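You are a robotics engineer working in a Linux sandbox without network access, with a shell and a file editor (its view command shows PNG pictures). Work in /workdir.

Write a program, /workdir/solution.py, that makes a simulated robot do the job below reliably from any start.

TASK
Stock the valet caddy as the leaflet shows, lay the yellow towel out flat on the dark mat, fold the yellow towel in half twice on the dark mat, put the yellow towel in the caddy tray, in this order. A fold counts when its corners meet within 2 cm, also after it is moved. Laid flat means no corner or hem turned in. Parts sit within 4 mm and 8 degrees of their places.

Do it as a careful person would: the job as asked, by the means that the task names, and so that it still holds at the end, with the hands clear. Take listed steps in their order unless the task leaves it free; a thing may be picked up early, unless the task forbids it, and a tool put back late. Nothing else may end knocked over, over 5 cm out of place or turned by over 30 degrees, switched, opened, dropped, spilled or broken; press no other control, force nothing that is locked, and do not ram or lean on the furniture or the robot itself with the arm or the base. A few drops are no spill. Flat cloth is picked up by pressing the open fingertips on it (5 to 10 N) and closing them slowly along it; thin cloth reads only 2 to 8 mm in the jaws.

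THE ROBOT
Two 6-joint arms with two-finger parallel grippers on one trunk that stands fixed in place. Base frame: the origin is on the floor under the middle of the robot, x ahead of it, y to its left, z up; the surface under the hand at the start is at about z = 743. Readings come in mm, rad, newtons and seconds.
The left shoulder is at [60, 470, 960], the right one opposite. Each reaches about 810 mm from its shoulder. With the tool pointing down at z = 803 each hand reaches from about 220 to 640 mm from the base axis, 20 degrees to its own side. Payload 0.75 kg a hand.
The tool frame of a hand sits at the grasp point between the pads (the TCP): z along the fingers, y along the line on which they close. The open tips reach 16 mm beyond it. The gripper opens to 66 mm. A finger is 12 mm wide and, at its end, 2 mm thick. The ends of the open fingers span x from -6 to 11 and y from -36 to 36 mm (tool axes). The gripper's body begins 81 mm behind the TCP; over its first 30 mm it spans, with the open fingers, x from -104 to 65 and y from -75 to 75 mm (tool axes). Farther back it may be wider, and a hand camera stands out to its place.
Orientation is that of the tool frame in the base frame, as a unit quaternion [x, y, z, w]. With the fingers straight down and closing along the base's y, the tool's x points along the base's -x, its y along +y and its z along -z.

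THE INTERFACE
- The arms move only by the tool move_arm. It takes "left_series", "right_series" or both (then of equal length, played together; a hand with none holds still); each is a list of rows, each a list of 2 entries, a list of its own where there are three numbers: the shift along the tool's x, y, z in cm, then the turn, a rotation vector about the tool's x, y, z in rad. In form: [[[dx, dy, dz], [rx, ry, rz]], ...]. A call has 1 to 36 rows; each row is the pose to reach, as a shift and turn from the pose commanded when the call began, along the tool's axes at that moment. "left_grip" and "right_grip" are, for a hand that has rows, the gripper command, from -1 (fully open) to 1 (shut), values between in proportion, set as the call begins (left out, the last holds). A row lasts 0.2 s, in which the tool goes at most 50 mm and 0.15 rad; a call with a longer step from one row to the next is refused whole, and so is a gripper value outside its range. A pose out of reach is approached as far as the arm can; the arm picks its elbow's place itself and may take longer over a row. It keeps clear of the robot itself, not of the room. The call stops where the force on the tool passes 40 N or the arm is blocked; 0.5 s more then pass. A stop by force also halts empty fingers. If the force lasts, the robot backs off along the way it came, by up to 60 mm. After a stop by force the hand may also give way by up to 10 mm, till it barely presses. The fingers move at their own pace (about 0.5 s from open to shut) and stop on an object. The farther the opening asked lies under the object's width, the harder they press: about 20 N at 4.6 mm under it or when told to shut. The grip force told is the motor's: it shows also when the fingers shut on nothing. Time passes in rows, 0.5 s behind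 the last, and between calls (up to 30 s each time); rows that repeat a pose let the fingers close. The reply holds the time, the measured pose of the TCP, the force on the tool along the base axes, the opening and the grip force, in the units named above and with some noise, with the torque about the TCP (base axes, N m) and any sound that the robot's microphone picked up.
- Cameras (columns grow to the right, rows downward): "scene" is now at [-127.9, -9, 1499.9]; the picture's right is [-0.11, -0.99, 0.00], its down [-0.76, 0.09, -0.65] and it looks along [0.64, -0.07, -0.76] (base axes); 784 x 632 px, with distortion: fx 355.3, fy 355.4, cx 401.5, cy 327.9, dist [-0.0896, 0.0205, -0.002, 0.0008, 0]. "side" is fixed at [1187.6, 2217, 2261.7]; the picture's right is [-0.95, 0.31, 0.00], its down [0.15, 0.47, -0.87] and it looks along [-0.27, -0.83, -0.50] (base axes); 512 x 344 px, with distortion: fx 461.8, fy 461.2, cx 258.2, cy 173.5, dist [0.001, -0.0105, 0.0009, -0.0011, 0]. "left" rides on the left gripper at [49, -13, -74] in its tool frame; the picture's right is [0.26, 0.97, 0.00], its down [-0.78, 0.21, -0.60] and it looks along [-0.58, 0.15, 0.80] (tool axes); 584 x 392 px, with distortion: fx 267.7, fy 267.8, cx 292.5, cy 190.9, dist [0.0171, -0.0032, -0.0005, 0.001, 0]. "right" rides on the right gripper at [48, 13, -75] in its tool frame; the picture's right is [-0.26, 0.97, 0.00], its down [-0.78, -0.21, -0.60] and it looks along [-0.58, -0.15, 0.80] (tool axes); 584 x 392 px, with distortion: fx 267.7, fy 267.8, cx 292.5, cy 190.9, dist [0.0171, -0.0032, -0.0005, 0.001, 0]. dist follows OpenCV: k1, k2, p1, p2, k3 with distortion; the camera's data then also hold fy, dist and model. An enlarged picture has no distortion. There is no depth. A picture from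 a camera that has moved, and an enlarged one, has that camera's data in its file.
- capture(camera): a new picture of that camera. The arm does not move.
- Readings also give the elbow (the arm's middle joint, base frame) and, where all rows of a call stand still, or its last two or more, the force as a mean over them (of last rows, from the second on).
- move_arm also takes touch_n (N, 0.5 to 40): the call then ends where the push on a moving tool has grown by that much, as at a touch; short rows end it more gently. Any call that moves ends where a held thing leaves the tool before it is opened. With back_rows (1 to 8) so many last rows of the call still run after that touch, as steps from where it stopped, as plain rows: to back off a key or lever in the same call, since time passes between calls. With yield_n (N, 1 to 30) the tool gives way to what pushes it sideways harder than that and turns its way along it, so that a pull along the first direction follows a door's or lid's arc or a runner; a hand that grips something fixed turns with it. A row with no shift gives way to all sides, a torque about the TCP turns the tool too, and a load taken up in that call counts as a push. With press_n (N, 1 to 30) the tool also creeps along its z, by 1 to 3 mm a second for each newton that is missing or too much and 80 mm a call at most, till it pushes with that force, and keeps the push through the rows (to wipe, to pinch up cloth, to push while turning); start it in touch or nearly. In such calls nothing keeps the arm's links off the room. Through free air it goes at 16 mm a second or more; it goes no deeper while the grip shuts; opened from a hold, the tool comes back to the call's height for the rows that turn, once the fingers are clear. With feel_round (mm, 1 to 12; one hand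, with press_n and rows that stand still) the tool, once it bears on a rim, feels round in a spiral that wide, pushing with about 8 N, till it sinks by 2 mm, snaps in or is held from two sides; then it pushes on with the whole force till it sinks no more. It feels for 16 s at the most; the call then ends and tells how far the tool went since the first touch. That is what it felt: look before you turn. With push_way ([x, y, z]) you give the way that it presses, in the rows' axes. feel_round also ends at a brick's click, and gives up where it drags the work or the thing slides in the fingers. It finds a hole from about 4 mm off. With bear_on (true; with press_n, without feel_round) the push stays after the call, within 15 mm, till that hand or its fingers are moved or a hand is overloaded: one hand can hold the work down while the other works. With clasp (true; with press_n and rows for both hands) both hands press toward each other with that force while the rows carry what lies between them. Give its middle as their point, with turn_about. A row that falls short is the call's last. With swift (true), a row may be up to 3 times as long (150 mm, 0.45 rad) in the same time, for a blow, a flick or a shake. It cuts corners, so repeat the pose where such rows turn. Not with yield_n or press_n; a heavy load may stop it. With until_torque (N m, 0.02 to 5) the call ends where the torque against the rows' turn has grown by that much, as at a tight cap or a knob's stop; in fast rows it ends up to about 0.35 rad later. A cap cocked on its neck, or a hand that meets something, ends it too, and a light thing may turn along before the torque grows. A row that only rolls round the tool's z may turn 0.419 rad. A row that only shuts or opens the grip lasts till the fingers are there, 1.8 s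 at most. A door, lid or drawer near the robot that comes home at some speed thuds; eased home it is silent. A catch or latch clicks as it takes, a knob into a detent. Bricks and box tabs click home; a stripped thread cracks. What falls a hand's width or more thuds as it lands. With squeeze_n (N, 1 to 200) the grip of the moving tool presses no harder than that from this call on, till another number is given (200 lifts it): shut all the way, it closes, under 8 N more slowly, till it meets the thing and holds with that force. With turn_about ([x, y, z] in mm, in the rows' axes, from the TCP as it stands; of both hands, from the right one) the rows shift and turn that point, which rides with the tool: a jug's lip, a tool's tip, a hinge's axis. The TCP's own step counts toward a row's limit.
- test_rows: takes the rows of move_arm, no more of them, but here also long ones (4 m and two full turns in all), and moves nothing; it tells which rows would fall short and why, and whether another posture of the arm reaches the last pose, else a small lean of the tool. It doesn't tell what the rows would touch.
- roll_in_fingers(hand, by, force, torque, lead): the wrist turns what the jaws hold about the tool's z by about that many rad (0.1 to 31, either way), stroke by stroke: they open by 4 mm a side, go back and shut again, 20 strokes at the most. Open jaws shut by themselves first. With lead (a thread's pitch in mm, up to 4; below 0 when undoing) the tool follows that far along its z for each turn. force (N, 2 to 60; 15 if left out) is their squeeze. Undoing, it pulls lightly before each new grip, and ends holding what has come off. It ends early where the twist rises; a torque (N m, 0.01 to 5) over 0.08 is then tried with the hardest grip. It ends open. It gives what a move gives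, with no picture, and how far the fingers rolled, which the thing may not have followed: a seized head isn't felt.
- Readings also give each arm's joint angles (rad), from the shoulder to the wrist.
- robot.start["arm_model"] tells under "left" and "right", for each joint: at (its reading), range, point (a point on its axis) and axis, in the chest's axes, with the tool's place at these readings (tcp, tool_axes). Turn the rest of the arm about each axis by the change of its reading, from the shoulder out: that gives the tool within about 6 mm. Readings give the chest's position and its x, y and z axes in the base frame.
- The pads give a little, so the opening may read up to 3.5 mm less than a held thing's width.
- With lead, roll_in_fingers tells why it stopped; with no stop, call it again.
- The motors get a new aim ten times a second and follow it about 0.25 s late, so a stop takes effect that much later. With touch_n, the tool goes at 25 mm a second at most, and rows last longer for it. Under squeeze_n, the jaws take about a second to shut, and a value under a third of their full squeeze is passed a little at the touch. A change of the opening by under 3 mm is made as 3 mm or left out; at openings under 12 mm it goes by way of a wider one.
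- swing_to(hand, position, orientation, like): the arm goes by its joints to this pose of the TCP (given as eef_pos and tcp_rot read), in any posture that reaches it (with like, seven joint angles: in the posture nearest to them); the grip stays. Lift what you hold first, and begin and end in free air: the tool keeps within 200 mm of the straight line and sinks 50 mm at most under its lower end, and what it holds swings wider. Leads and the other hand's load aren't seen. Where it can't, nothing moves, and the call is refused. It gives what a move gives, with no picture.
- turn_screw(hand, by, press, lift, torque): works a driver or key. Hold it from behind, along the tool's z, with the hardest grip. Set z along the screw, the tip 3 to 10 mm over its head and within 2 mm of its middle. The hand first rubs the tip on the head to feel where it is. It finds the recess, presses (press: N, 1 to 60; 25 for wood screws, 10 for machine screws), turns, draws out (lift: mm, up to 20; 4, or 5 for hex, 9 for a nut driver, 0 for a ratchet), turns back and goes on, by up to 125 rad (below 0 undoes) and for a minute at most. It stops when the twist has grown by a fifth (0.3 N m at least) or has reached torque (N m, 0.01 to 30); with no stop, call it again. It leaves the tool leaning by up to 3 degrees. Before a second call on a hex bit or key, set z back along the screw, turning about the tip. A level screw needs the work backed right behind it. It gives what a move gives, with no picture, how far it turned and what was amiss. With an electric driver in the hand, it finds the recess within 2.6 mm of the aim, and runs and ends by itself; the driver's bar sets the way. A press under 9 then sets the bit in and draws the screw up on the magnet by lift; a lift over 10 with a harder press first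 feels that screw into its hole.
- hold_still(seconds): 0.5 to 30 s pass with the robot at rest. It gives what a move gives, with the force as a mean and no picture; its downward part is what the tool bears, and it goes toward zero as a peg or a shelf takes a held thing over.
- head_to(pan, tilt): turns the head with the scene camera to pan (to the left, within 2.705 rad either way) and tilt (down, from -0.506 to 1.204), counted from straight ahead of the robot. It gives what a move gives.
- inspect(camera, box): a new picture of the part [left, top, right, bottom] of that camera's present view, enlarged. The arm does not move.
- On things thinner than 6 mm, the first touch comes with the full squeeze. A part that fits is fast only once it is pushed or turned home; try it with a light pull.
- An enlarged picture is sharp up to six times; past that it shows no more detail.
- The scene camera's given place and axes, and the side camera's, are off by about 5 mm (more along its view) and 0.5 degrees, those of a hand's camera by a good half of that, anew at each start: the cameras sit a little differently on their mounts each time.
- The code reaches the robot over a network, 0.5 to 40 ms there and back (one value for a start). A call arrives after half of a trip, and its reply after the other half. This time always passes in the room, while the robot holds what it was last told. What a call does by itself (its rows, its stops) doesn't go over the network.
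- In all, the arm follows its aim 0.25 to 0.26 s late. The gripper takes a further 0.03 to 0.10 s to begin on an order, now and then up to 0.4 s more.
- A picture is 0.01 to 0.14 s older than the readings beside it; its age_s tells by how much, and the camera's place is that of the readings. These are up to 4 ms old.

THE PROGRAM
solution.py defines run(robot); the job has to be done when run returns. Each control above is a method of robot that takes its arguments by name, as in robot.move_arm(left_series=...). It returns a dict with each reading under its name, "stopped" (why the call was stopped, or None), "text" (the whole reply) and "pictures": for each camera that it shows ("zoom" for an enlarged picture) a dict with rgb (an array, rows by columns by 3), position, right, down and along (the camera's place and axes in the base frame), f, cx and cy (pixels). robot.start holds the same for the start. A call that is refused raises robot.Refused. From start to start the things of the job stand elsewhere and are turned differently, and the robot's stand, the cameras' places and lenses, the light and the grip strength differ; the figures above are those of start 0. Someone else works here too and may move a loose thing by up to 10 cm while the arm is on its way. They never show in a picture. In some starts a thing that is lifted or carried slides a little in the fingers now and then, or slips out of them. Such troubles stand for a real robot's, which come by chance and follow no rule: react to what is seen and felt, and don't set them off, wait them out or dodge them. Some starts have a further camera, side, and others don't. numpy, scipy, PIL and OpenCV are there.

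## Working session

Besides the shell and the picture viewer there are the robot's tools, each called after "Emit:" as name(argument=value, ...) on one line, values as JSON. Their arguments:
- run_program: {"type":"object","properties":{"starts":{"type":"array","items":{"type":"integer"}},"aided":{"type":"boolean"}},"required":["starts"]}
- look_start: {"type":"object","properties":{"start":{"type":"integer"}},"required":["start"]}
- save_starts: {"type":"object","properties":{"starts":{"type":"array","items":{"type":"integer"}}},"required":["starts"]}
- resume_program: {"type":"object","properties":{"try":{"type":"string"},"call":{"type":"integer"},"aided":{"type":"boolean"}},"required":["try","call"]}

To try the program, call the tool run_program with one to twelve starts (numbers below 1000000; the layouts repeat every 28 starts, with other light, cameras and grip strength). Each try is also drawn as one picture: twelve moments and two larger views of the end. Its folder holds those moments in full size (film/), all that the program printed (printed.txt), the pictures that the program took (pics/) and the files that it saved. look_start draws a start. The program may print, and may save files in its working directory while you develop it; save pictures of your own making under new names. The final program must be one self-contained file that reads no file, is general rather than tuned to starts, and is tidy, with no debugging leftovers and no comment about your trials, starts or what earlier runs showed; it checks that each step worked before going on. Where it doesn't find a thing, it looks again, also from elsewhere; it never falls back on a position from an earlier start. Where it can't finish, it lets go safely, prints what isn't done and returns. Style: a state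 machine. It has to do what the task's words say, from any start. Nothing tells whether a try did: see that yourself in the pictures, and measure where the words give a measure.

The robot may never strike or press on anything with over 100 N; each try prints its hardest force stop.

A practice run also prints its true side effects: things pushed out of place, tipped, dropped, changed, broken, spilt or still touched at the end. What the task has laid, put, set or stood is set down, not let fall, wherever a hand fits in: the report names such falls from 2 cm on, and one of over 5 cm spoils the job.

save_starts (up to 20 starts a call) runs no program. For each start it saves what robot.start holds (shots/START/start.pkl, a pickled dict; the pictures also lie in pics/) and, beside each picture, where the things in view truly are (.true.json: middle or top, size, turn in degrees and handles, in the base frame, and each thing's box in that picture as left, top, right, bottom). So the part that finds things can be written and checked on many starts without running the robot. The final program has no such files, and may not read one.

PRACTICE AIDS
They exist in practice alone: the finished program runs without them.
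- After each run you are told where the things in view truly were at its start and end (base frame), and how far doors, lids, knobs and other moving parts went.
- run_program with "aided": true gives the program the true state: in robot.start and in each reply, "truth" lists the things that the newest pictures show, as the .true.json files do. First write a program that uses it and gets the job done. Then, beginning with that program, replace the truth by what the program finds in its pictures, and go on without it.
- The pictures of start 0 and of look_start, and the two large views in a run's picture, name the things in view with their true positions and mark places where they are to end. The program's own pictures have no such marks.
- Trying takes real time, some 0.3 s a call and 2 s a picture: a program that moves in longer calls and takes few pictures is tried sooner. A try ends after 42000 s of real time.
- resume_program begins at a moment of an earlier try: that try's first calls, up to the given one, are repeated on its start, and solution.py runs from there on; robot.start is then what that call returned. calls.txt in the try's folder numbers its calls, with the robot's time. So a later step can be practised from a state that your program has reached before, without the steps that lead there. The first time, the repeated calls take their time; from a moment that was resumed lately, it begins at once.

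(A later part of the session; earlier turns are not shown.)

```bash
cd /workdir; cat src/60_towel.py src/80_stock.py; cat exp/full.py
```

```text
# ---------------------------------------------------------------- seeing the towel

SIDE = 314.0
FRINGE = 3.0        # the towel's outline shows this far beyond its hems
WHOLE, HALF = SIDE + 2 * FRINGE, SIDE / 2 + 2 * FRINGE
CLOTH_Z = MAT_Z + 1.5
FAR_LEFT, NEAR_LEFT, NEAR_RIGHT, FAR_RIGHT = range(4)
NEAR_HEM, FAR_HEM = (NEAR_LEFT, NEAR_RIGHT), (FAR_LEFT, FAR_RIGHT)


@dataclass
class Corner:
    """A point of the towel's outline, the ways of its two edges, how far these run straight,
    and how little it looks like a single square corner lying flat."""
    point: np.ndarray
    ways: np.ndarray
    runs: np.ndarray
    flaw: float

    @property
    def inward(self):
        return unit(self.ways.sum(0))


def fit_line(points):
    """A point on the line through some points, and its way from the first to the last."""
    middle = points.mean(0)
    way = np.linalg.svd(points - middle, full_matrices=False)[2][0]
    return middle, way * np.sign(way @ (points[-1] - points[0]))


def crossing(first, second):
    (a, u), (b, v) = first, second
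    return a + u * ((b - a) @ across(v)) / (u @ across(v) + 1e-9)


class Outline:
    """The towel from above, pieced together from views, on a grid of 1 mm around a point."""

    def __init__(self, views, around, reach=420):
        self.views = views
        self.low = np.round(around[:2]) - reach
        grid = at(plan_grid(self.low, self.low + 2 * reach, 1.0), CLOTH_Z)
        total, weights = np.zeros(grid.shape[:2] + (2,)), np.zeros(grid.shape[:2])
        for view in views:
            rays = grid - view.origin
            steep = -unit(rays)[..., 2]
            weight = view.sees(grid) * (steep > 0.6) * (400 * steep / length(rays)) ** 6
            layers = np.dstack([likeness(view.rgb, "yellow"), view.rgb[..., 0] / towel_red(view)])
            total += weight[..., None] * view.sample(layers, grid)
            weights += weight
        yellow, self.shade = np.moveaxis(total / (weights[..., None] + 1e-9), -1, 0)
        self.seen = weights > 0
        labels, count = ndimage.label(grown(shrunk(blurred(yellow, 1.0) > 0.5, 2), 4))
        sizes = np.bincount(labels.ravel(), minlength=2)[1:]
        self.mask = ndimage.binary_fill_holes((labels == sizes.argmax() + 1) & (blurred(yellow, 1.0) > 0.5))
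        self.area = float(self.mask.sum())
        self.border = np.zeros((0, 2))
        if self.area > 4000:
            contours = cv2.findContours(self.mask.astype(np.uint8), cv2.RETR_EXTERNAL, cv2.CHAIN_APPROX_NONE)[0]
            points = ndimage.gaussian_filter1d(max(contours, key=len)[:, 0, ::-1].astype(float), 1.5, axis=0, mode="wrap")
            run = np.r_[0, np.cumsum(length(np.diff(points, axis=0)))]
            self.border = self.low + np.stack([np.interp(np.arange(run[-1]), run, c) for c in points.T], -1)

    def value(self, image, points):
        return pick(image, (np.asarray(points)[..., :2] - self.low)[..., ::-1])

    @property
    def middle(self):
        return self.low + np.argwhere(self.mask).mean(0)

    def box(self):
        """The least rectangle around the outline: its frame, turned least, and its size."""
        middle, size, degrees = cv2.minAreaRect(self.border.astype(np.float32))
        quarters = round(degrees / 90)
        return Frame(np.array(middle), math.radians(degrees - 90 * quarters)), np.roll(size, quarters)

    def quad(self):
        """Where the lines of its four edges meet: far left, near left, near right, far right."""
        frame, size = self.box()
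        local, lines = frame.local(self.border) / (size / 2), []
        for axis, sign in ((0, 1), (1, 1), (0, -1), (1, -1)):
            edge = (sign * local[:, axis] > 0.6) & (np.abs(local[:, 1 - axis]) < 0.6)
            if edge.sum() < 20:
                raise Trouble("the towel has no four edges")
            lines.append(fit_line(self.border[edge][np.argsort(local[edge, 1 - axis])]))
        return np.array([crossing(lines[i], lines[(i + 1) % 4]) for i in range(4)])

    def sides(self):
        """The lengths of its left, near, right and far edge."""
        corners = self.quad()
        return length(np.roll(corners, -1, 0) - corners)

    def raggedness(self, numbers=(0, 1, 2, 3), within=math.inf):
        """How far the outline and the lines of its four edges part at the most, within some
        distance of some of its corners."""
        corners = self.quad()
        ideal = np.linspace(corners, np.roll(corners, 1, 0), 160).reshape(-1, 2)
        gaps = length(ideal[:, None] - self.border)
        near = length(np.vstack([ideal, self.border])[:, None] - corners[list(numbers)]).min(1) < within
        return float(np.r_[gaps.min(1), gaps.min(0)][near].max())

    def flaw(self, first, second):
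        """How far the edge between two of its corners is from a whole, straight hem."""
        quad = self.quad()
        return self.raggedness((first, second), SIDE / 2) + abs(length(quad[second] - quad[first]) - WHOLE) / 2

    def hem(self, first, second):
        """Two of its corners, measured each by itself, and the way from the edge between them inward."""
        quad = self.quad()
        along = unit(quad[second] - quad[first])
        inward = across(along) * np.sign((quad.mean(0) - quad[first]) @ across(along))
        corners = [self.corner_near(quad[first], [inward, along]), self.corner_near(quad[second], [inward, -along])]
        if any(corner is None for corner in corners):
            raise Trouble("a corner of the towel is not to be seen")
        return corners, inward

    def measures(self, sides, under, over, ragged):
        """Whether it is four-sided, with its sides so little under and over some lengths."""
        try:
            excess = self.sides() - sides
        except Trouble:
            return False
        trace('measures', self.quad().mean(0), self.box()[0].yaw, excess, 'rag', self.raggedness(), 'area', self.area / SIDE ** 2)  # dev
        return excess.min() > -under and excess.max() < over and self.raggedness() < ragged

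    def cut_off(self):
        """The points of the border beyond which nothing was seen."""
        return self.border[self.value(grown(~self.seen, 6), self.border) > 0.5]

    def edge_points(self):
        """The points of the border at which the towel was seen to end."""
        return self.border[self.value(grown(~self.seen, 4), self.border) < 0.5]

    def corner_near(self, guess, ways):
        """The corner near a guess from which two edges run along these ways; None if it is not seen."""
        ways = np.array(ways)
        local = (self.edge_points() - guess) @ ways.T
        local = local[length(local) < 100]
        if len(local) < 30:
            return None
        offsets = local - local[local.sum(1).argmin()]
        edges = [(along > 8) & (along < 45) & (out < along) for out, along in (offsets.T, offsets.T[::-1])]
        if min(edge.sum() for edge in edges) < 6:
            return None
        return guess + [np.median(local[edge, axis]) for axis, edge in enumerate(edges)] @ ways

    def corners(self):
        """The outline's points, the most like a flat corner first."""
        border = self.border
        before, after = (unit(np.roll(border, k, 0) - border) for k in (22, -22))
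        sharp = (before * after).sum(1) - 2 * (self.value(self.mask, border + 8 * unit(before + after)) < 0.5)
        peaks = np.nonzero((sharp == ndimage.maximum_filter1d(sharp, 41, mode="wrap")) & (sharp > -0.7))[0]
        creases = length(np.dstack(np.gradient(blurred(self.shade, 1.5)))) * shrunk(self.mask, 6)
        found = []
        for peak in peaks:
            arms = [border[(peak + sign * np.arange(5, int(SIDE) + 20)) % len(border)] for sign in (1, -1)]
            lines = [fit_line(arm[:35]) for arm in arms]
            ways = np.array([way for _, way in lines])
            point = crossing(*lines)
            blunt = length(point - border[peak])
            if blunt > 25:
                point = border[peak]
            sector = point + np.linspace(0, 45, 23)[:, None, None] * unit(np.linspace(*ways, 15))
            crease = np.percentile(self.value(creases, sector), 95)
            unseen = self.value(grown(~self.seen, 6), sector).max()
            parts = [abs(ways[0] @ ways[1]) / 0.25, max(blunt - 2.5, 0) / 3, crease / 0.012, 9 * unseen]
            found.append(Corner(point, ways, np.array([straight_run(point, arm) for arm in arms]), float(length(parts))))
            found[-1].parts = parts  # dev
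        return sorted(found, key=lambda corner: corner.flaw)

    def hems(self):
        """Each edge that runs a whole side's length from corner to corner: its flaw, its corners
        from left to right as seen from outside, and the way from it inward."""
        for first, second in itertools.permutations(self.corners(), 2):
            along = unit(second.point - first.point)
            inward, short = across(along), abs(length(second.point - first.point) - WHOLE)
            if short < 50 and min(first.inward @ unit(inward + along), second.inward @ unit(inward - along)) > 0.85:
                bulge = length(np.linspace(first.point, second.point, 60)[:, None] - self.border).min(1).max()
                yield first.flaw + second.flaw + (short + bulge) / 8, (first.point, second.point), inward

    def is_flat(self):
        """Whether the whole towel shows, with no corner or hem turned in."""
        return (self.measures(WHOLE, 20, 10, 12.5) and self.area > 0.995 * SIDE ** 2
                and sum(flaw < 6 for flaw, _, _ in self.hems()) == 4)


def straight_run(start, points):
    """How far a row of points keeps to a straight line from its start."""
    for count in range(len(points), 10, -5):
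        offsets = points[:count] - start
        if np.abs(offsets @ across(unit(offsets[-1]))).max() < 2 + 0.03 * count:
            return float(length(offsets[-1]))
    return 0.0


def towel_red(view):
    """The red of the towel where it is well lit."""
    reds = view.rgb[..., 0][likeness(view.rgb, "yellow") > 0.5]
    return float(np.percentile(reds, 70)) if len(reds) > 50 else 200.0


def glance(rig, arm, target):
    """The towel's outline near a point, as one hand sees it from two sides."""
    views = []
    places = arm.viewpoints(at(target, CLOTH_Z), 330, HOVER_Z + 20)
    for place in [place for place in places if hands_apart(place, rig.other(arm).place) > 40][:2]:
        rig.travel(arm, place, height=HOVER_Z + 40, opening=FULL_OPENING, pause=2)
        views.append(rig.look(arm))
    keep('scan', views, around=target)  # dev
    outline = Outline(views, target)
    if len(outline.border) == 0:
        raise Trouble("the towel is not where it was laid")
    return outline


def peer(rig, arm, corner, outward, slant):
    """An enlarged view of a corner from outside, in which the edges of its layers show."""
    target, azimuth = at(corner - 20 * outward, CLOTH_Z), arm.azimuth(corner)
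    for roll, lean in itertools.product((0.0, 0.6, -0.6, 1.2, -1.2), slant - np.array([0.0, 0.15, 0.3, 0.45])):
        yaw = azimuth + wrap(bearing(-outward) + roll - azimuth)
        place = arm.aimed(target, 240, yaw, -lean * outward - 0.33 * heading(yaw))
        if arm.reaches(place) and clearance(place, FULL_OPENING, arm.obstacles) > 15:
            rig.travel(arm, place, height=HOVER_Z, opening=FULL_OPENING, pause=2)
            return rig.enlarge(arm, rig.look(arm), at(target[:2] + 60 * heading(np.arange(6)), CLOTH_Z))
    raise Trouble("a corner of the towel is not to be seen")


def scan(rig, arms, around, distance=430.0):
    """Looks down on the towel near a point till its whole outline has been seen."""
    views, target, used = [], np.array(around[:2], float), Counter()
    for _ in range(6):
        arm = min(arms, key=lambda arm: length(target - arm.shoulder[:2]))
        places = arm.viewpoints(at(target, CLOTH_Z), distance, HOVER_Z + 40)
        if not places:
            break
        if rig.other(arm) in arms:
            rig.rest(rig.other(arm))
        key = tuple(np.round(target / 80))
        rig.travel(arm, places[used[key] % len(places)], height=HOVER_Z + 40, opening=FULL_OPENING, pause=2)
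        used[key] += 1
        views.append(rig.look(arm))
        outline = Outline(views, around)
        gaps = outline.cut_off()
        if len(gaps) == 0:
            keep('scan', views, around=around)  # dev
            return outline
        farthest = gaps[length(gaps - outline.middle).argmax()]
        target = gaps[length(gaps - farthest) < 120].mean(0)
    keep('scan', views, around=around)  # dev
    raise Trouble("the towel is not to be seen whole")


# ---------------------------------------------------------------- the job

class State(Enum):
    CALIBRATE = auto()
    READ_LEAFLET = auto()
    FIND_CADDY = auto()
    FIND_PARTS = auto()
    NEXT_PART = auto()
    HAND_OVER = auto()
    SEAT_PART = auto()
    CHECK_STOCK = auto()
    FIND_TOWEL = auto()
    DRAW_OUT = auto()
    DOUBLE = auto()
    TAKE_SECOND = auto()
    OPEN_OUT = auto()
    SPREAD = auto()
    TURN_BACK = auto()
    FOLD_ONCE = auto()
    FOLD_AGAIN = auto()
    STOW = auto()
    CHECK_TRAY = auto()
    DONE = auto()


class Stocking:
    """The states that find the bench's things and stock the caddy."""

    def __init__(self, robot):
        self.rig = Rig(robot)
        self.first_views = [View(picture) for name, picture in robot.start["pictures"].items() if name != "side"]
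        self.failures = Counter()
        self.mat = self.caddy = self.layout = self.part = None
        self.feet = {}          # where the parts stand that are not yet in the caddy
        self.seated = []

    def standing(self, but=None):
        loose = [(part.shape, foot) for part, foot in self.feet.items() if part is not but]
        return loose + [(part.shape, self.seat_of(part)) for part in self.seated]

    def seat_of(self, part):
        return at(self.caddy.world(self.layout[part]), HOLE_Z)

    def level_at(self, xy):
        return MAT_Z if np.all(np.abs(self.mat.local(xy)) < MAT_HALF) else BENCH_Z

    def looks(self, arm, targets, distance, turn=0):
        """Views down on some points; each further turn takes them from another side."""
        views = []
        for target in targets:
            places = arm.viewpoints(target, distance, HOVER_Z + 40)
            if places:
                self.rig.travel(arm, places[turn % len(places)], height=HOVER_Z + 40,
                                opening=FULL_OPENING, pause=2)
                views.append(self.rig.look(arm))
        return views

    def calibrate(self):
        rig, turn = self.rig, self.failures[State.CALIBRATE]
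        mat = self.mat or rough_mat(self.first_views)
        middle = mat.origin if mat else rig.left.shoulder[:2] * [1, 0] + [400.0, 0.0]
        for arm in rig.arms:
            rig.rest(arm)
        shots = [shot for arm in rig.arms for shot in survey(rig, arm, middle, 1 - 0.06 * turn)]
        self.mat = rough_mat([view for _, view in shots])
        if self.mat is None:
            raise Trouble("the mat is not to be seen")
        self.mat, misfit = calibrate(rig, self.mat, shots)
        trace('cal', self.mat.origin, self.mat.yaw * 1000, misfit)  # dev
        keep('cal', dict(mat=self.mat, L=(rig.left.offsets, rig.left.mount), R=(rig.right.offsets, rig.right.mount)))  # dev
        if misfit > 0.6:
            raise Trouble("the pictures of the mat do not agree")
        for arm in rig.arms:
            balance_white(arm, self.mat, [view for own, view in shots if own is arm])
        return State.READ_LEAFLET

    def read_leaflet(self):
        rig, arm, turn = self.rig, self.rig.right, self.failures[State.READ_LEAFLET]
        for sideways in (-200, -80, -320, 40, 160):
            target = at(self.mat.world([MAT_HALF[0] + 90, sideways - 30 * turn]), 850.0 - 20 * turn)
            place = arm.aimed(target, 400, 0.0, np.array([0.7 - 0.1 * turn, 0.0]))
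            if not arm.reaches(place):
                continue
            rig.go({arm: place}, opening=FULL_OPENING, pause=2)
            view = rig.look(arm)
            keep('leaf', view)  # dev
            for corners in caddy_drawings(view)[:3]:
                close = rig.enlarge(arm, view, view.origin + 400 * view.sight(corners) @ view.axes.T, 8)
                keep('leafz', close)  # dev
                for outline in caddy_drawings(close)[:2]:
                    self.layout = read_drawing(close, outline)
                    if self.layout:
                        trace('leaflet', sideways, [self.layout[part][0] for part in PARTS])  # dev
                        return State.FIND_CADDY
        raise Trouble("the leaflet could not be read")

    def refined_caddy(self, view, caddy):
        for part in self.seated:
            view = without(view, part.shape, at(caddy.world(self.layout[part]), HOLE_Z))
        return measure_caddy(view, caddy, [self.layout[part] for part in self.seated])

    def locate_caddy(self, turn=0):
        arm, views = self.rig.right, []
        around = self.caddy.origin if self.caddy else self.mat.world([0.0, -2 * MAT_HALF[1]])
        for shift in ([0, 0], [0, -150], [120, 0], [-100, 0], [0, 150]):
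            views += self.looks(arm, [at(around + shift, BLOCK_Z)], 420, turn)
            caddy, sure = find_caddy(views, around - 250, around + 250)
            trace('caddy', sure, caddy and caddy.origin)  # dev
            if sure > 0.45:
                for view in self.looks(arm, [at(caddy.world(BLOCK.mean(0)), BLOCK_Z)], 330, turn):
                    views.append(view)
                    caddy = find_caddy([view], caddy.origin - 30, caddy.origin + 30)[0] or caddy
                    caddy = self.refined_caddy(view, caddy)
                    if caddy:
                        self.caddy = caddy
                        return view
        raise Trouble("the caddy is not to be seen")

    def find_caddy(self):
        self.locate_caddy(self.failures[State.FIND_CADDY])
        self.rig.rest(self.rig.right)
        return State.FIND_PARTS

    def find_parts(self):
        rig, turn = self.rig, sum(self.failures.values())
        wanted = [part for part in PARTS if part not in self.seated]
        low, high = self.mat.origin + WORK_AREA
        views = []
        for arm, rows, least in ((rig.left, (480, 330), 0.45), (rig.left, (180, 40), 0.4),
                                 (rig.right, (-100, -350), 0.3)):
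            rig.rest(rig.other(arm))
            spots = [[-130, rows[1]], [-130, rows[0]], [20, rows[0]], [20, rows[1]]]
            views += self.looks(arm, at(self.mat.world(spots), 800.0), 360, turn)
            found = find_parts(views, wanted, low, high)
            keep('items', views)  # dev
            trace('parts', *[(part.colour, xy, sure) for part, (xy, sure) in found.items()])  # dev
            self.feet = {part: at(xy, self.level_at(xy)) for part, (xy, sure) in found.items() if sure > least}
            if len(self.feet) == len(wanted) and (turn == 0 or arm is rig.right):
                return State.NEXT_PART
        raise Trouble("not all parts are to be seen")

    def next_part(self):
        if not self.feet:
            return State.CHECK_STOCK
        middle = self.handover_spot()
        self.part = min(self.feet, key=lambda part: (part.shape is STICK, self.layout[part][0] != 0,
                                                     length(self.feet[part] - middle)))
        near = length(self.feet[self.part][:2] - self.rig.right.shoulder[:2]) < 570
        return State.SEAT_PART if near else State.HAND_OVER

    def handover_spot(self, part=None):
        """A free spot on the mat, as near to both shoulders as may be."""
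        spots = self.mat.world(plan_grid(30 - MAT_HALF, MAT_HALF - 29, 10.0).reshape(-1, 2))
        cost = np.max([length(spots - arm.shoulder[:2]) for arm in self.rig.arms], 0)
        cost += 2 * np.maximum(DECK_X + 125 - spots[:, 0], 0)
        for _, foot in self.standing(but=part) if part else []:
            cost += 3 * np.maximum(90 - length(spots - foot[:2]), 0)
        return at(spots[cost.argmin()], MAT_Z)

    def hand_over(self):
        rig, part = self.rig, self.part
        standing = self.standing(but=part)
        rig.rest(rig.right)
        pick_up(rig, rig.left, part, self.feet[part], grips(part), standing)
        self.feet[part] = set_down(rig, rig.left, self.handover_spot(part), standing)
        return State.SEAT_PART

    def seat_part(self):
        rig, arm, part = self.rig, self.rig.right, self.part
        rig.rest(rig.left)
        standing = self.standing(but=part)
        load = best_grip(rig, arm, grips(part), self.seat_of(part), standing)[0]
        pick_up(rig, arm, part, self.feet[part], [load], standing)
        yaw = best_grip(rig, arm, [arm.load], self.seat_of(part), standing)[1].yaw
        peek = 7 * heading(yaw)     # so that the hole shows beside the held part
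        carry(rig, arm, at(self.seat_of(part)[:2] + peek, BLOCK_Z + 30), yaw, standing)
        for attempt in range(3):
            view = check_load(rig, arm, play=3.0 if attempt else 1.2)
            view = without(view, part.shape, arm.place.world(arm.load.foot))
            caddy = self.refined_caddy(view, self.caddy)
            if caddy is None:
                raise Trouble("the caddy is not where it was")
            trace('  caddy moved', caddy.origin - self.caddy.origin, (caddy.yaw - self.caddy.yaw) * 1000)  # dev
            self.caddy = caddy
            nudge = 1.5 * (attempt > 0) * heading(2.4 * (attempt + 2 * self.failures[State.SEAT_PART]))
            if sink_into(rig, arm, self.seat_of(part)[:2] + nudge, yaw):
                release(rig, arm)
                report(part)  # dev
                del self.feet[part]
                self.seated.append(part)
                return State.NEXT_PART if self.in_its_hole(rig.look(arm), part) else State.CHECK_STOCK
            rig.go({arm: [arm.load.place(at(self.seat_of(part)[:2] + shift, BLOCK_Z + 25), yaw)
                          for shift in (0.0, peek)]}, speed=50, pause=2)
        raise Trouble(f"the {part.name} does not go into its hole")

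    def in_its_hole(self, view, part):
        seat = self.seat_of(part)
        sure = find_parts([view], [part], seat[:2] - 6, seat[:2] + 6, HOLE_Z)[part][1]
        trace('  seated', part.colour, sure)  # dev
        return sure > 0.35

    def check_stock(self):
        """Looks at the caddy, and again from other sides at each part that does not show in its hole."""
        arm = self.rig.right
        view = self.locate_caddy(self.failures[State.CHECK_STOCK])
        keep('stock', view, caddy=self.caddy)  # dev
        missing = []
        for part in self.seated:
            top = self.seat_of(part) + part.shape.height * UP
            closer = (other for turn in range(4) for other in self.looks(arm, [top], 240, turn))
            if not any(self.in_its_hole(seen, part) for seen in itertools.chain([view], closer)):
                missing.append(part)
        self.rig.rest(arm)
        self.seated = [part for part in self.seated if part not in missing]
        if missing:
            raise Trouble(f"the {missing[0].name} does not stand in its hole")
        return State.FIND_TOWEL if len(self.seated) == len(PARTS) else State.FIND_PARTS

    def let_go(self):
        """Stands a held part on the mat and raises both hands."""
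        for arm in self.rig.arms:
            arm.load = arm.load and felt_load(arm)
            if arm.load:
                self.feet[self.part] = set_down(self.rig, arm, self.handover_spot(self.part),
                                                self.standing(but=self.part))


def VARIANT(job): return (int(abs(job.rig.left.offsets[0]) * 1e7) + 5 * getattr(job, 'cycle', 0)) % 120
BUDGET = 6000
def examine(job,arm,tag,feel=True):
    rig=job.rig; c=np.array(refresh_truth()['yellow towel']['own_corners'])
    try:
        if fold_dist(c).max()>70: return
        q=job.towel.quad(); n=length(q-c[:,:2].mean(0)).argmin(); outs=[unit(q[n]-q[n-s]) for s in (1,3)]; out=unit(sum(outs))
        rig.rest(rig.other(arm))
        for way,slant in ((out,0.),(out,.6),(unit(3*outs[0]+outs[1]),.7),(unit(outs[0]+3*outs[1]),.7))[:4 if feel else 1]:
            with suppress(Trouble):
                v=peer(rig,arm,q[n],way,slant); refresh_truth(); keep('peer',v,p=q[n],outward=way,outs=outs,slant=slant,stage=tag)
    except Trouble as t: trace('no examine',t)
def run_job(job, state):
    job.cycle = 0
    while True:
        try:
            if state is State.DONE: job.cycle += 1; state = State.FIND_TOWEL
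            if _time.time() - Dev.cur.t0 > BUDGET - {State.DRAW_OUT:2100,State.SPREAD:1200,State.FOLD_ONCE:600}.get(state,0) and state.value < State.STOW.value: return
            trace('==', state.name)
            if job.caddy: save_job(job)
            state = getattr(job, state.name.lower())()
        except Exception as trouble:
            trace('TROUBLE' if isinstance(trouble, Trouble) else 'CRASH', trouble if isinstance(trouble, Trouble) else _tb.format_exc()[-700:].replace('\n', ' '))
            job.failures[state] += 1
            if sum(job.failures.values()) > 20: return
            try: job.let_go()
            except Trouble as t: trace('TROUBLE letting go', t); job.rig.stay(job.rig.arms, 3, opening=40.)
            if state.value >= State.FOLD_ONCE.value: job.cycle += 1
            if state.value >= State.FIND_TOWEL.value or job.failures[State.FIND_PARTS] >= 2:
                state = State.FIND_TOWEL; job.feet = {}
            elif state in (State.HAND_OVER, State.SEAT_PART, State.CHECK_STOCK):
                state = State.FIND_CADDY
def main(robot): run_job(Job(robot),State.CALIBRATE)
run=guarded(main)
```

```bash
cd /workdir; cat src/00_head.py src/20_arm.py; cat dev/hooks.py; cat exp/x7.py
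```

```text
"""Stocks the valet caddy, then spreads, folds and stows the yellow towel."""
import copy
import itertools
import math
import re
from collections import Counter
from contextlib import suppress
from dataclasses import dataclass, field, replace
from enum import Enum, auto

import cv2
import numpy as np
from scipy import ndimage
from scipy.optimize import least_squares, linear_sum_assignment
from scipy.spatial.transform import Rotation

# Lengths are in mm and angles in rad, in the robot's base frame unless noted.
UP = np.array([0.0, 0.0, 1.0])
MAT_Z = 743.0
BENCH_Z = 740.0
MAT_HALF = np.array([200.0, 210.0])
WORK_AREA = np.array([[-235.0, -480.0], [200.0, 548.0]])    # the bench, from the mat's middle
DECK_X, DECK_Z = 170.0, 835.0       # front edge and top of the robot's own deck
TIP = 16.0                          # the fingertips reach this far beyond the TCP
FULL_OPENING = 66.0
TRAVEL_Z = 1010.0                   # a held bottle clears the standing ones


class Trouble(Exception):
    """A step did not work out; the state machine decides what to do about it."""


# ---------------------------------------------------------------- the arms

class Arm:
    """One arm's kinematics, with its calibrated joint offsets and its joints' friction."""

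    JOINTS = [0, 1, 3, 4, 5, 6]
    LAG_RISING = np.array([3.0, 10.0, 8.0, 3.0, 2.0, 4.0]) / 1000
    LAG_FALLING = np.array([-3.0, -25.0, -6.0, -3.0, -9.0, -4.0]) / 1000
    LOWEST = np.array([-2.0, -1.2, 0.55, -1.5, 0.2, -2.9])
    HIGHEST = np.array([2.0, 1.05, 2.7, 1.5, 2.1, 2.9])

    def __init__(self, name, start):
        model, chest = start["arm_model"][name], np.array(start["chest position"])
        self.name = name
        self.side = 1.0 if name == "left" else -1.0
        self.home = np.array(model["at"])[self.JOINTS]
        self.home_axes = unit(np.array(model["axis"])[self.JOINTS])
        self.home_points = np.array(model["point"])[self.JOINTS] + chest
        self.home_tcp = np.array(model["tcp"]) + chest
        self.home_tool = Rotation.from_matrix(np.array(model["tool_axes"]).T).as_matrix()
        self.shoulder = self.home_points[1]
        self.offsets = np.zeros(6)      # true joint angles less the readings
        self.mount = np.zeros(6)        # the camera's shift and turn on its mount
        self.lag = np.zeros(6)          # commanded joint angles less the readings
        self.gains = np.ones(3)         # the camera's white balance
        self.load = None                # the part that the fingers hold
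        self.obstacles = []             # the parts that stand by while it handles the towel
        self.read(start)
        self.eye_point = self.eye(View(start["pictures"][name]))[0]

    def read(self, reply):
        rough = np.array(reply[self.name + "_joint angles"])[self.JOINTS]
        self.told_point = np.array(reply[self.name + "_eef_pos"])
        self.told_axes = Rotation.from_quat(reply[self.name + "_tcp_rot"]).as_matrix()
        self.joints = self.refine(self.told_point, self.told_axes, rough)[0]
        self.width = reply[self.name + "_width"]
        self.force = np.array(reply[self.name + "_contact_force"])

    def forward(self, joints):
        """The TCP, the tool's axes and the Jacobian at these joint angles."""
        turn, shift = np.eye(3), np.zeros(3)
        axes, points = [], []
        for axis, point, angle in zip(self.home_axes, self.home_points, joints - self.home):
            axes.append(turn @ axis)
            points.append(turn @ point + shift)
            turn = turn @ turned(axis * angle)
            shift = points[-1] - turn @ point
        tcp = turn @ self.home_tcp + shift
        jacobian = np.hstack([np.cross(axes, tcp - np.array(points)), axes]).T
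        return tcp, turn @ self.home_tool, jacobian

    def refine(self, point, axes, joints):
        for _ in range(20):
            tcp, tool, jacobian = self.forward(joints)
            error = np.r_[point - tcp, turn_of(axes @ tool.T)]
            if length(error[:3]) < 0.05 and length(error[3:]) < 2e-4:
                return joints, True
            step = np.linalg.lstsq(jacobian, error, rcond=None)[0]
            joints = joints + step * min(1.0, 0.5 / np.abs(step).max())
        return joints, False

    def azimuth(self, point):
        return bearing(point[:2] - self.shoulder[:2])

    def solve(self, place, slack=0.0):
        """The joint readings that truly put the tool at a place; None if it is out of reach."""
        axes = place.axes
        wrist = place.point - length(self.home_tcp - self.home_points[4]) * axes[:, 2]
        if length(wrist - self.shoulder) > length(np.diff(self.home_points[[1, 2, 4]], axis=0)).sum():
            return None
        azimuth = self.azimuth(wrist)
        seed = np.array([-self.side * azimuth, 0.3, 1.3, 0.0, 1.2, self.side * (place.yaw - azimuth)])
        joints, found = self.refine(place.point, axes, seed)
        joints = joints - self.offsets
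        within = np.all(joints > self.LOWEST - slack) and np.all(joints < self.HIGHEST + slack)
        return joints if found and within else None

    def reaches(self, *places):
        return all(self.solve(place) is not None for place in places)

    @property
    def place(self):
        """Where the tool truly is."""
        tcp, axes, _ = self.forward(self.joints + self.offsets)
        lean = unit(axes[:2, 2]) * math.acos(np.clip(-axes[2, 2], -1, 1))
        upright = turned([-lean[1], lean[0], 0.0]) @ axes
        near = self.side * (self.joints[5] + self.joints[3] - self.joints[0])
        return Place(tcp, near + wrap(bearing(-upright[:, 0]) - near), lean)

    def lag_after(self, lag, step):
        """The friction's lag once the joints have been asked to turn by a step."""
        share = np.clip(np.abs(step) / 0.003, 0, 1)
        falling = self.LAG_FALLING.copy()
        falling[1] *= length(self.told_point[:2] - self.shoulder[:2]) / 330
        return lag + share * (np.where(step > 0, self.LAG_RISING, falling) - lag)

    def camera(self, joints, eye, offsets, mount):
        """The true origin and axes of the hand camera; eye is its told place on the tool."""
        tcp, axes, _ = self.forward(joints + offsets)
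        return tcp + axes @ (eye[0] + mount[:3]), axes @ turned(mount[3:]) @ eye[1]

    def eye(self, view):
        return self.told_axes.T @ (view.origin - self.told_point), self.told_axes.T @ view.axes

    def finger_outlines(self):
        """For each finger, points in the tool's axes whose hull encloses it."""
        half = self.width / 2
        shape = np.array([[x, y, z] for z, xs, ys in FINGER_SECTIONS for x in xs for y in ys])
        return [(shape + [0, half, 0]) * [1, side, 1] for side in (1, -1)]

    def leaning(self, point, yaw=None, most=0.7, spare=12.0):
        """The most upright place, leaning away from the shoulder, that reaches a point."""
        way = unit(point[:2] - self.shoulder[:2])
        for angle in np.arange(0.0, most + 0.01, 0.05):
            place = Place(np.array(point, float), bearing(way) if yaw is None else yaw, way * angle)
            if self.reaches(place.shifted(at(way * spare, spare))):
                return place
        raise Trouble(f"the {self.name} hand does not reach {np.round(point)}")

    def aimed(self, target, distance, yaw, lean):
        """The place from which the camera sees a target just beyond the open fingertips."""
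        axes = Place(target, yaw, lean).axes
        return Place(target - axes @ (self.eye_point + distance * SIGHT_LINE), yaw, lean)

    def viewpoints(self, target, distance, lowest):
        """Places from which to look down on a target, the best first and each from another side."""
        azimuth, found = self.azimuth(target), []
        for roll in (0.0, 0.8, -0.8, 1.6, -1.6, 2.4, -2.4):
            for outward in np.arange(0.0, 0.9, 0.1):
                lean = outward * heading(azimuth) - 0.3 * heading(azimuth + roll)
                place = self.aimed(target, distance, azimuth + roll, lean)
                if place.point[2] > lowest and self.reaches(place, self.aimed(target, distance, azimuth + roll, 0.9 * lean)):
                    found.append((outward + 0.05 * abs(place.yaw - self.place.yaw), place))
                    break
        return [place for _, place in sorted(found, key=lambda pair: pair[0])]

    def within_reach(self, place):
        """A place in free air, leaning further out or in if that is needed to reach it."""
        way = unit(place.point[:2] - self.shoulder[:2])
        for angle in sorted(0.05 * np.arange(-10, 29), key=lambda angle: abs(angle - 0.01)):
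            leant = replace(place, lean=place.lean + way * angle)
            if self.reaches(leant, leant.shifted(at(way * 8, 0.0))):
                return leant
        raise Trouble(f"the {self.name} hand does not reach {np.round(place.point)}")


SIGHT_LINE = np.array([-0.32, 0.0, 0.947])      # in the tool's axes
# A finger's cross sections in the tool's axes: z, its extent in x, and in y beyond the pad.
FINGER_SECTIONS = [(17.0, (-5.0, 7.0), (0.0, 3.0)),
                   (-14.0, (-8.0, 15.0), (0.0, 14.0)),
                   (-36.0, (-11.0, 17.0), (0.0, 38.0)),
                   (-70.0, (-16.0, 15.0), (0.0, 36.0))]
# The gripper's body as boxes in the tool's axes: its rail, its motor, its stalk and the camera.
BODY = np.array([[[-25.0, -75.0, -111.0], [42.0, 75.0, -81.0]],
                 [[-28.0, -40.0, -170.0], [28.0, 40.0, -111.0]],
                 [[-104.0, -25.0, -150.0], [-28.0, 25.0, -95.0]],
                 [[35.0, -25.0, -90.0], [65.0, 25.0, -62.0]]])
BODY_POINTS = np.array([point for box in BODY for point in itertools.product(*np.linspace(*box, 6).T)])


def hands_apart(first, second):
    """The gap between the bodies of two hands at their places."""
    points = np.vstack([a.local(b.world(BODY_POINTS)) for a, b in ((first, second), (second, first))])[:, None]
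    return float(length(np.maximum(BODY[:, 0] - points, points - BODY[:, 1]).clip(0)).min())


class Rig:
    """The robot's controls in terms of true places."""

    def __init__(self, robot):
        self.robot = robot
        self.left, self.right = self.arms = [Arm(name, robot.start) for name in ("left", "right")]

    def other(self, arm):
        return self.right if arm is self.left else self.left

    def _read(self, reply):
        for arm in self.arms:
            arm.read(reply)
        return reply

    def wait(self, seconds):
        self._read(self.robot.hold_still(seconds=seconds))

    @staticmethod
    def _steps(paths, speed):
        """The paths cut into rows, with the same number of rows for each arm."""
        steps = {arm: [] for arm in paths}
        starts = {arm: arm.place for arm in paths}
        for goals in zip(*paths.values()):
            goals = dict(zip(paths, goals))
            count = max(max(length(goal.point - starts[arm].point),
                            330 * length(turn_of(goal.axes @ starts[arm].axes.T)),
                            330 * abs(goal.yaw - starts[arm].yaw))
                        for arm, goal in goals.items()) / (0.2 * speed)
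            count = max(1, math.ceil(count))
            for arm, goal in goals.items():
                steps[arm] += [starts[arm].toward(goal, (i + 1) / count) for i in range(count)]
            starts = goals
        return steps

    def _keep_apart(self, ways):
        now = {arm: arm.place for arm in self.arms}
        least = min(5.0, hands_apart(*now.values()) - 2)
        for places in zip(*ways.values()):
            if hands_apart(*{**now, **dict(zip(ways, places))}.values()) < least:
                raise Trouble("the hands would meet")

    def move(self, paths, speed=200.0, opening=None, pause=0, **options):
        """Takes each arm through its places (mm a second); returns why it stopped, or None."""
        paths = {arm: path if isinstance(path, list) else [path] for arm, path in paths.items()}
        plans, ways = {}, self._steps(paths, speed)
        self._keep_apart(ways)
        for arm, steps in ways.items():
            plans[arm] = [arm.solve(step, slack=0.1) for step in steps + steps[-1:] * pause]
            if any(joints is None for joints in plans[arm]):
                raise Trouble(f"a way is out of the {arm.name} hand's reach")
        first, count = 0, len(next(iter(plans.values())))
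        while first < count:
            call = dict(options)
            lags = {}
            for arm, plan in plans.items():
                call[arm.name + "_series"], lags[arm] = self._rows(arm, plan[first:first + 36])
            stopped = self._call(call, plans, opening)
            for arm, lag in lags.items():
                arm.lag = lag * (0.0 if stopped else 1.0)
            brushed = re.search(r"row (\d+).*left the tool", stopped or "")
            if stopped and (not brushed or any(arm.load for arm in plans)):
                return stopped
            first += max(1, int(brushed[1]) - 1) if brushed else 36     # cloth that slides off is no hindrance
        short = any(length(arm.place.point - path[-1].point) > 25 for arm, path in paths.items())
        return "a hand fell short" if short else None

    @staticmethod
    def _rows(arm, plan):
        """Rows that lead the joints by their friction's lag, and the lag at their end."""
        origin, axes, _ = arm.forward(arm.joints + arm.lag)
        rows, lag, last = [], arm.lag, arm.joints
        shift, turn = np.zeros(3), np.eye(3)
        for joints in plan:
            lag, last = arm.lag_after(lag, joints - last), joints
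            tcp, tool, _ = arm.forward(joints + lag)
            step, swing = axes.T @ (tcp - origin) - shift, turn_of(turn.T @ axes.T @ tool)
            share = 1 / max(1.0, length(step) / 49, length(swing) / 0.147)
            shift, turn = shift + share * step, turn @ turned(share * swing)
            rows.append([(shift / 10).tolist(), turn_of(turn).tolist()])
        return rows, lag

    def _call(self, call, arms, opening):
        if opening is not None:
            for arm in arms:
                call[arm.name + "_grip"] = float(np.clip(1 - 2 * opening / FULL_OPENING, -1, 1))
        try:
            return self._read(self.robot.move_arm(**call))["stopped"]
        except self.robot.Refused as refusal:
            raise Trouble(f"a move was refused: {refusal}") from None

    def allows(self, arm, place):
        """Whether the robot lets a hand go straight to a place, which may be near its own deck."""
        origin, axes, _ = arm.forward(arm.joints + arm.lag)
        joints = arm.solve(place, slack=0.1)
        if joints is None:
            return False
        tcp, tool, _ = arm.forward(joints)
        row = [(axes.T @ (tcp - origin) / 10).tolist(), turn_of(axes.T @ tool).tolist()]
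        return "fall short" not in self.robot.test_rows(**{arm.name + "_series": [row]})["text"]

    def stay(self, arms, rows=1, opening=None, **options):
        """Rows that stand still, to work the fingers or to press."""
        call = {arm.name + "_series": [[[0, 0, 0], [0, 0, 0]]] * rows for arm in arms}
        return self._call({**call, **options}, arms, opening)

    def press(self, shifts, force, rows, opening=None, **options):
        """Presses hands down while each slides by its shift in all but the last two rows."""
        call, shares = {"press_n": force}, np.minimum(np.arange(1, rows + 1) / (rows - 2), 1.0)
        for arm, shift in shifts.items():
            step = at(shift, 0.0) @ arm.told_axes
            call[arm.name + "_series"] = [[(share * step / 10).tolist(), [0, 0, 0]] for share in shares]
        call["push_way"] = unit(sum(-UP @ arm.told_axes for arm in shifts)).tolist()
        return self._call({**call, **options}, list(shifts), opening)

    def go(self, paths, **options):
        """A move that has to reach its end."""
        stopped = self.move(paths, **options)
        if stopped:
            raise Trouble(f"a move ended early: {stopped}")

    def settle(self, arm, goal, spot=np.zeros(3), within=1.0, tries=3):
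        """Corrects sideways until a spot that rides with the tool stands where the goal has it."""
        for _ in range(tries):
            here = arm.place
            miss = (goal.world(spot) - here.world(spot))[:2]
            trace('  settle', miss, here.point[2] - goal.point[2], length(here.lean - goal.lean) * 1000)  # dev
            if length(miss) < within:
                return
            self.go({arm: here.shifted(at(0.8 * miss, -0.7))}, pause=3)

    def travel(self, arm, goal, height=TRAVEL_Z, **options):
        """Goes up, over and down to a place."""
        here = arm.place
        path = [goal]
        if goal.point[2] < height - 5:
            path.insert(0, arm.within_reach(goal.at_height(height)))
        if here.point[2] < height - 15:
            path.insert(0, arm.within_reach(here.at_height(height)))
        self.go({arm: path}, **options)

    def rest(self, arm):
        """Draws a hand back to its own side, out of the other's way."""
        goal = Place(at(arm.shoulder[:2] + [270.0, 0.0], TRAVEL_Z + 40), 0.0)
        here, there = arm.place, self.other(arm).place
        if hands_apart(here, there) < 30 or hands_apart(here.at_height(there.point[2]), there) < 15:
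            away = unit((here.world(BODY_POINTS) - there.world(BODY_POINTS)).mean(0)[:2])
            self.go({arm: arm.within_reach(here.shifted(at(90 * away, 25.0)))})
        if length(here.point - goal.point) > 60:
            self.travel(arm, goal)

    def _true_view(self, arm, picture):
        view = View(picture)
        view.rgb = cv2.transform(view.rgb, np.diag(arm.gains))
        view.joints, view.eye = arm.joints, arm.eye(view)
        view.origin, view.axes = arm.camera(arm.joints, view.eye, arm.offsets, arm.mount)
        return view.behind([arm.place.world(outline) for outline in arm.finger_outlines()])

    def look(self, arm):
        return self._true_view(arm, self.robot.capture(camera=arm.name)["pictures"][arm.name])

    def enlarge(self, arm, view, points, margin=0.0):
        """An enlarged picture of the part of a present view that holds the points."""
        pixels = view.project(points).reshape(-1, 2)
        low = np.clip(pixels.min(0) - margin, 0, view.size - 12)
        high = np.clip(pixels.max(0) + margin, low + 10, view.size - 1)
        reply = self.robot.inspect(camera=arm.name, box=[int(v) for v in (*low, *high)])
        return self._true_view(arm, reply["pictures"]["zoom"])


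# ---- development hooks
import pickle as _pickle, time as _time, os as _os, traceback as _tb
class Dev:
    cur=None; first=0
    def __init__(s,robot):
        s._r=robot; s.start=robot.start; s.Refused=robot.Refused; s.n=0; s.t=robot.start.get('time',0); s.t0=_time.time()
        s.f=open('log.txt','w'); s.T={}; s.calls=open('calls.pkl','wb'); Dev.cur=s; s._note('start',{},robot.start); s.k=0; s.pics=[]
        _os.makedirs('dbg',exist_ok=True)
    def _note(s,name,kw,r):
        for t in r.get('truth') or []: s.T[t['name']]=t
        s.t=r.get('time',s.t)
        _pickle.dump((s.n,name,kw,{k:v for k,v in r.items() if k!='pictures'}),s.calls); s.calls.flush()
    def __getattr__(s,name):
        def call(**kw):
            s.n+=1; r=getattr(s._r,name)(**kw); s._note(name,kw,r)
            extra=[l for l in r['text'].split('\n') if any(w in l for w in ('stopped','reach','sound','heard','left the','slip','thud','click')) and 'as much as was asked' not in l]
            if extra and name!='test_rows': trace('   !',name,' | '.join(extra)[:260])
            return r
        return call
def _fmt(a):
    if isinstance(a,np.ndarray): return str(np.round(a.astype(float),1 if np.abs(a).max(initial=0)>5 else 2).tolist()).replace(' ','')
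    if isinstance(a,(float,np.floating)): return '%.2f'%a
    if isinstance(a,(list,tuple)): return '['+','.join(_fmt(x) for x in a)+']'
    return str(a)
def trace(*a):
    s=Dev.cur; print(f'[{s.n+Dev.first} {s.t:.0f}s {_time.time()-s.t0:.0f}r]',*[_fmt(x) for x in a],file=s.f,flush=True)
def keep(tag,obj=None,**kw):
    """saves views (as png + pickle) or other objects"""
    s=Dev.cur; s.k+=1; base=f'dbg/{s.k:03d}_{tag}'
    def pack(o):
        if isinstance(o,View):
            d=dict(o.__dict__); d['rgb']=cv2.imencode('.png',o.rgb)[1]; d['free']=cv2.imencode('.png',o.free.astype(np.uint8))[1]
            return ('View',{k:v for k,v in d.items() if k in('rgb','free','origin','axes','lens','distortion','size','joints','eye')})
        if isinstance(o,(Frame,Place)): return (type(o).__name__,dict(o.__dict__))
        if isinstance(o,Arm): return o.name
        if isinstance(o,(list,tuple)): return [pack(x) for x in o]
        if isinstance(o,dict): return {pack(k):pack(x) for k,x in o.items()}
        return o
    _pickle.dump(dict(obj=pack(obj),truth=dict(s.T),n=s.n,**pack(kw)),open(base+'.pkl','wb'))
def refresh_truth():
    s=Dev.cur; s.capture(camera='scene'); return s.T
def snap(tag,c,h):
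    """scene zoom for my own eyes"""
    s=Dev.cur; v=View(s.start['pictures']['scene']) if 'scene' in s.start['pictures'] else getattr(s,'_sv',None) if '_sv' in s.__dict__ else None
    if v is None: v=s._sv=View(s.capture(camera='scene')['pictures']['scene'])
    P=np.array([[c[0]+a*h[0],c[1]+b*h[1],c[2]+e*h[2]] for a in (-1,1) for b in (-1,1) for e in (-1,1)])
    uv=v.project(P); lo=np.maximum(uv.min(0),0); hi=np.minimum(uv.max(0),[783,631])
    z=View(s.inspect(camera='scene',box=[int(lo[0]),int(lo[1]),int(hi[0]),int(hi[1])])['pictures']['zoom']); keep(tag,z); return z
def guarded(fn):
    def run(robot):
        d=Dev(robot)
        try: fn(d)
        except Exception: trace('CRASH',_tb.format_exc()[-900:]); print('CRASH',_tb.format_exc()[-200:])
        trace('end')
    return run
def report(part):
    if not Dev.cur.T: return
    T=refresh_truth(); t=T['valet caddy']; F=Frame(np.array(t['centre'][:2]),math.radians(t['yaw']))
    trace('RESULT',part.colour,F.local(T[part.name]['centre']),T[part.name]['centre'][2],T[part.name]['tilt'],t['centre'])
def towel(tag=''):
    T=refresh_truth(); t=T['yellow towel']; c=np.array(t['own_corners'])
    trace('TOWEL',tag,c,'open',t['lies_open'],'top',t['top_z'],{k:v for k,v in t.items() if k not in('name','centre','corners','top_z','own_corners','lies_open','box')})
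    return c
def save_job(job,name='job'):
    rig=job.rig
    d=dict(start={k:v for k,v in Dev.cur.start.items() if k!='pictures'},arms=[dict(offsets=a.offsets,mount=a.mount,lag=a.lag,gains=a.gains) for a in rig.arms],
           mat=(job.mat.origin,job.mat.yaw),caddy=(job.caddy.origin,job.caddy.yaw) if job.caddy else None,n=Dev.cur.n,first=Dev.first)
    _pickle.dump(d,open(name+'.pkl','wb')); trace('SAVED',name)
def scene(mat,tag,z=800.,h=(260,330,80)): return snap(tag,at(mat.origin+[0,40],z),h)
def jaws(rig,arm,tag='jaws'):
    if not Dev.jaws: return
    u,w=(292+(35 if arm.name=='left' else -35)*0,150)
    z=rig._true_view(arm,Dev.cur.inspect(camera=arm.name,box=[u-110,w-100,u+110,w+120])['pictures']['zoom']); keep(tag,z)
Dev.jaws=True
def fold_dist(c):
    d=length(c[:,None]-c[None]); return np.round(d[np.triu_indices(4,1)])
def closeup(rig,arm,p,tag='close',half=45):
    try:
        pl=arm.viewpoints(p,260,HOVER_Z-20)[0]; rig.travel(arm,pl,height=HOVER_Z,opening=FULL_OPENING,pause=2)
    except (Trouble,IndexError) as t: trace('no closeup',t); return
    v=rig.look(arm); P=np.array(p)+half*np.array([[1,1,0],[1,-1,0],[-1,1,0],[-1,-1,0],[0,0,.6]]); keep(tag,rig.enlarge(arm,v,P),p=p)
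Job.shot=lambda j: snap('p',at(j.left_at,760.),(190,190,20))
Job.knob=lambda j,name,layers=0: layers==0
def main(robot):
    job,rig,L,R=begin(robot); job.seek_towel(); Dev.jaws=True
    job.spread(); trace('ERR',job.find_towel()); job.shot()
    job.turn_back(); trace('ERR',job.find_towel()); job.shot()
    job.fold_once()
run=guarded(main)
```

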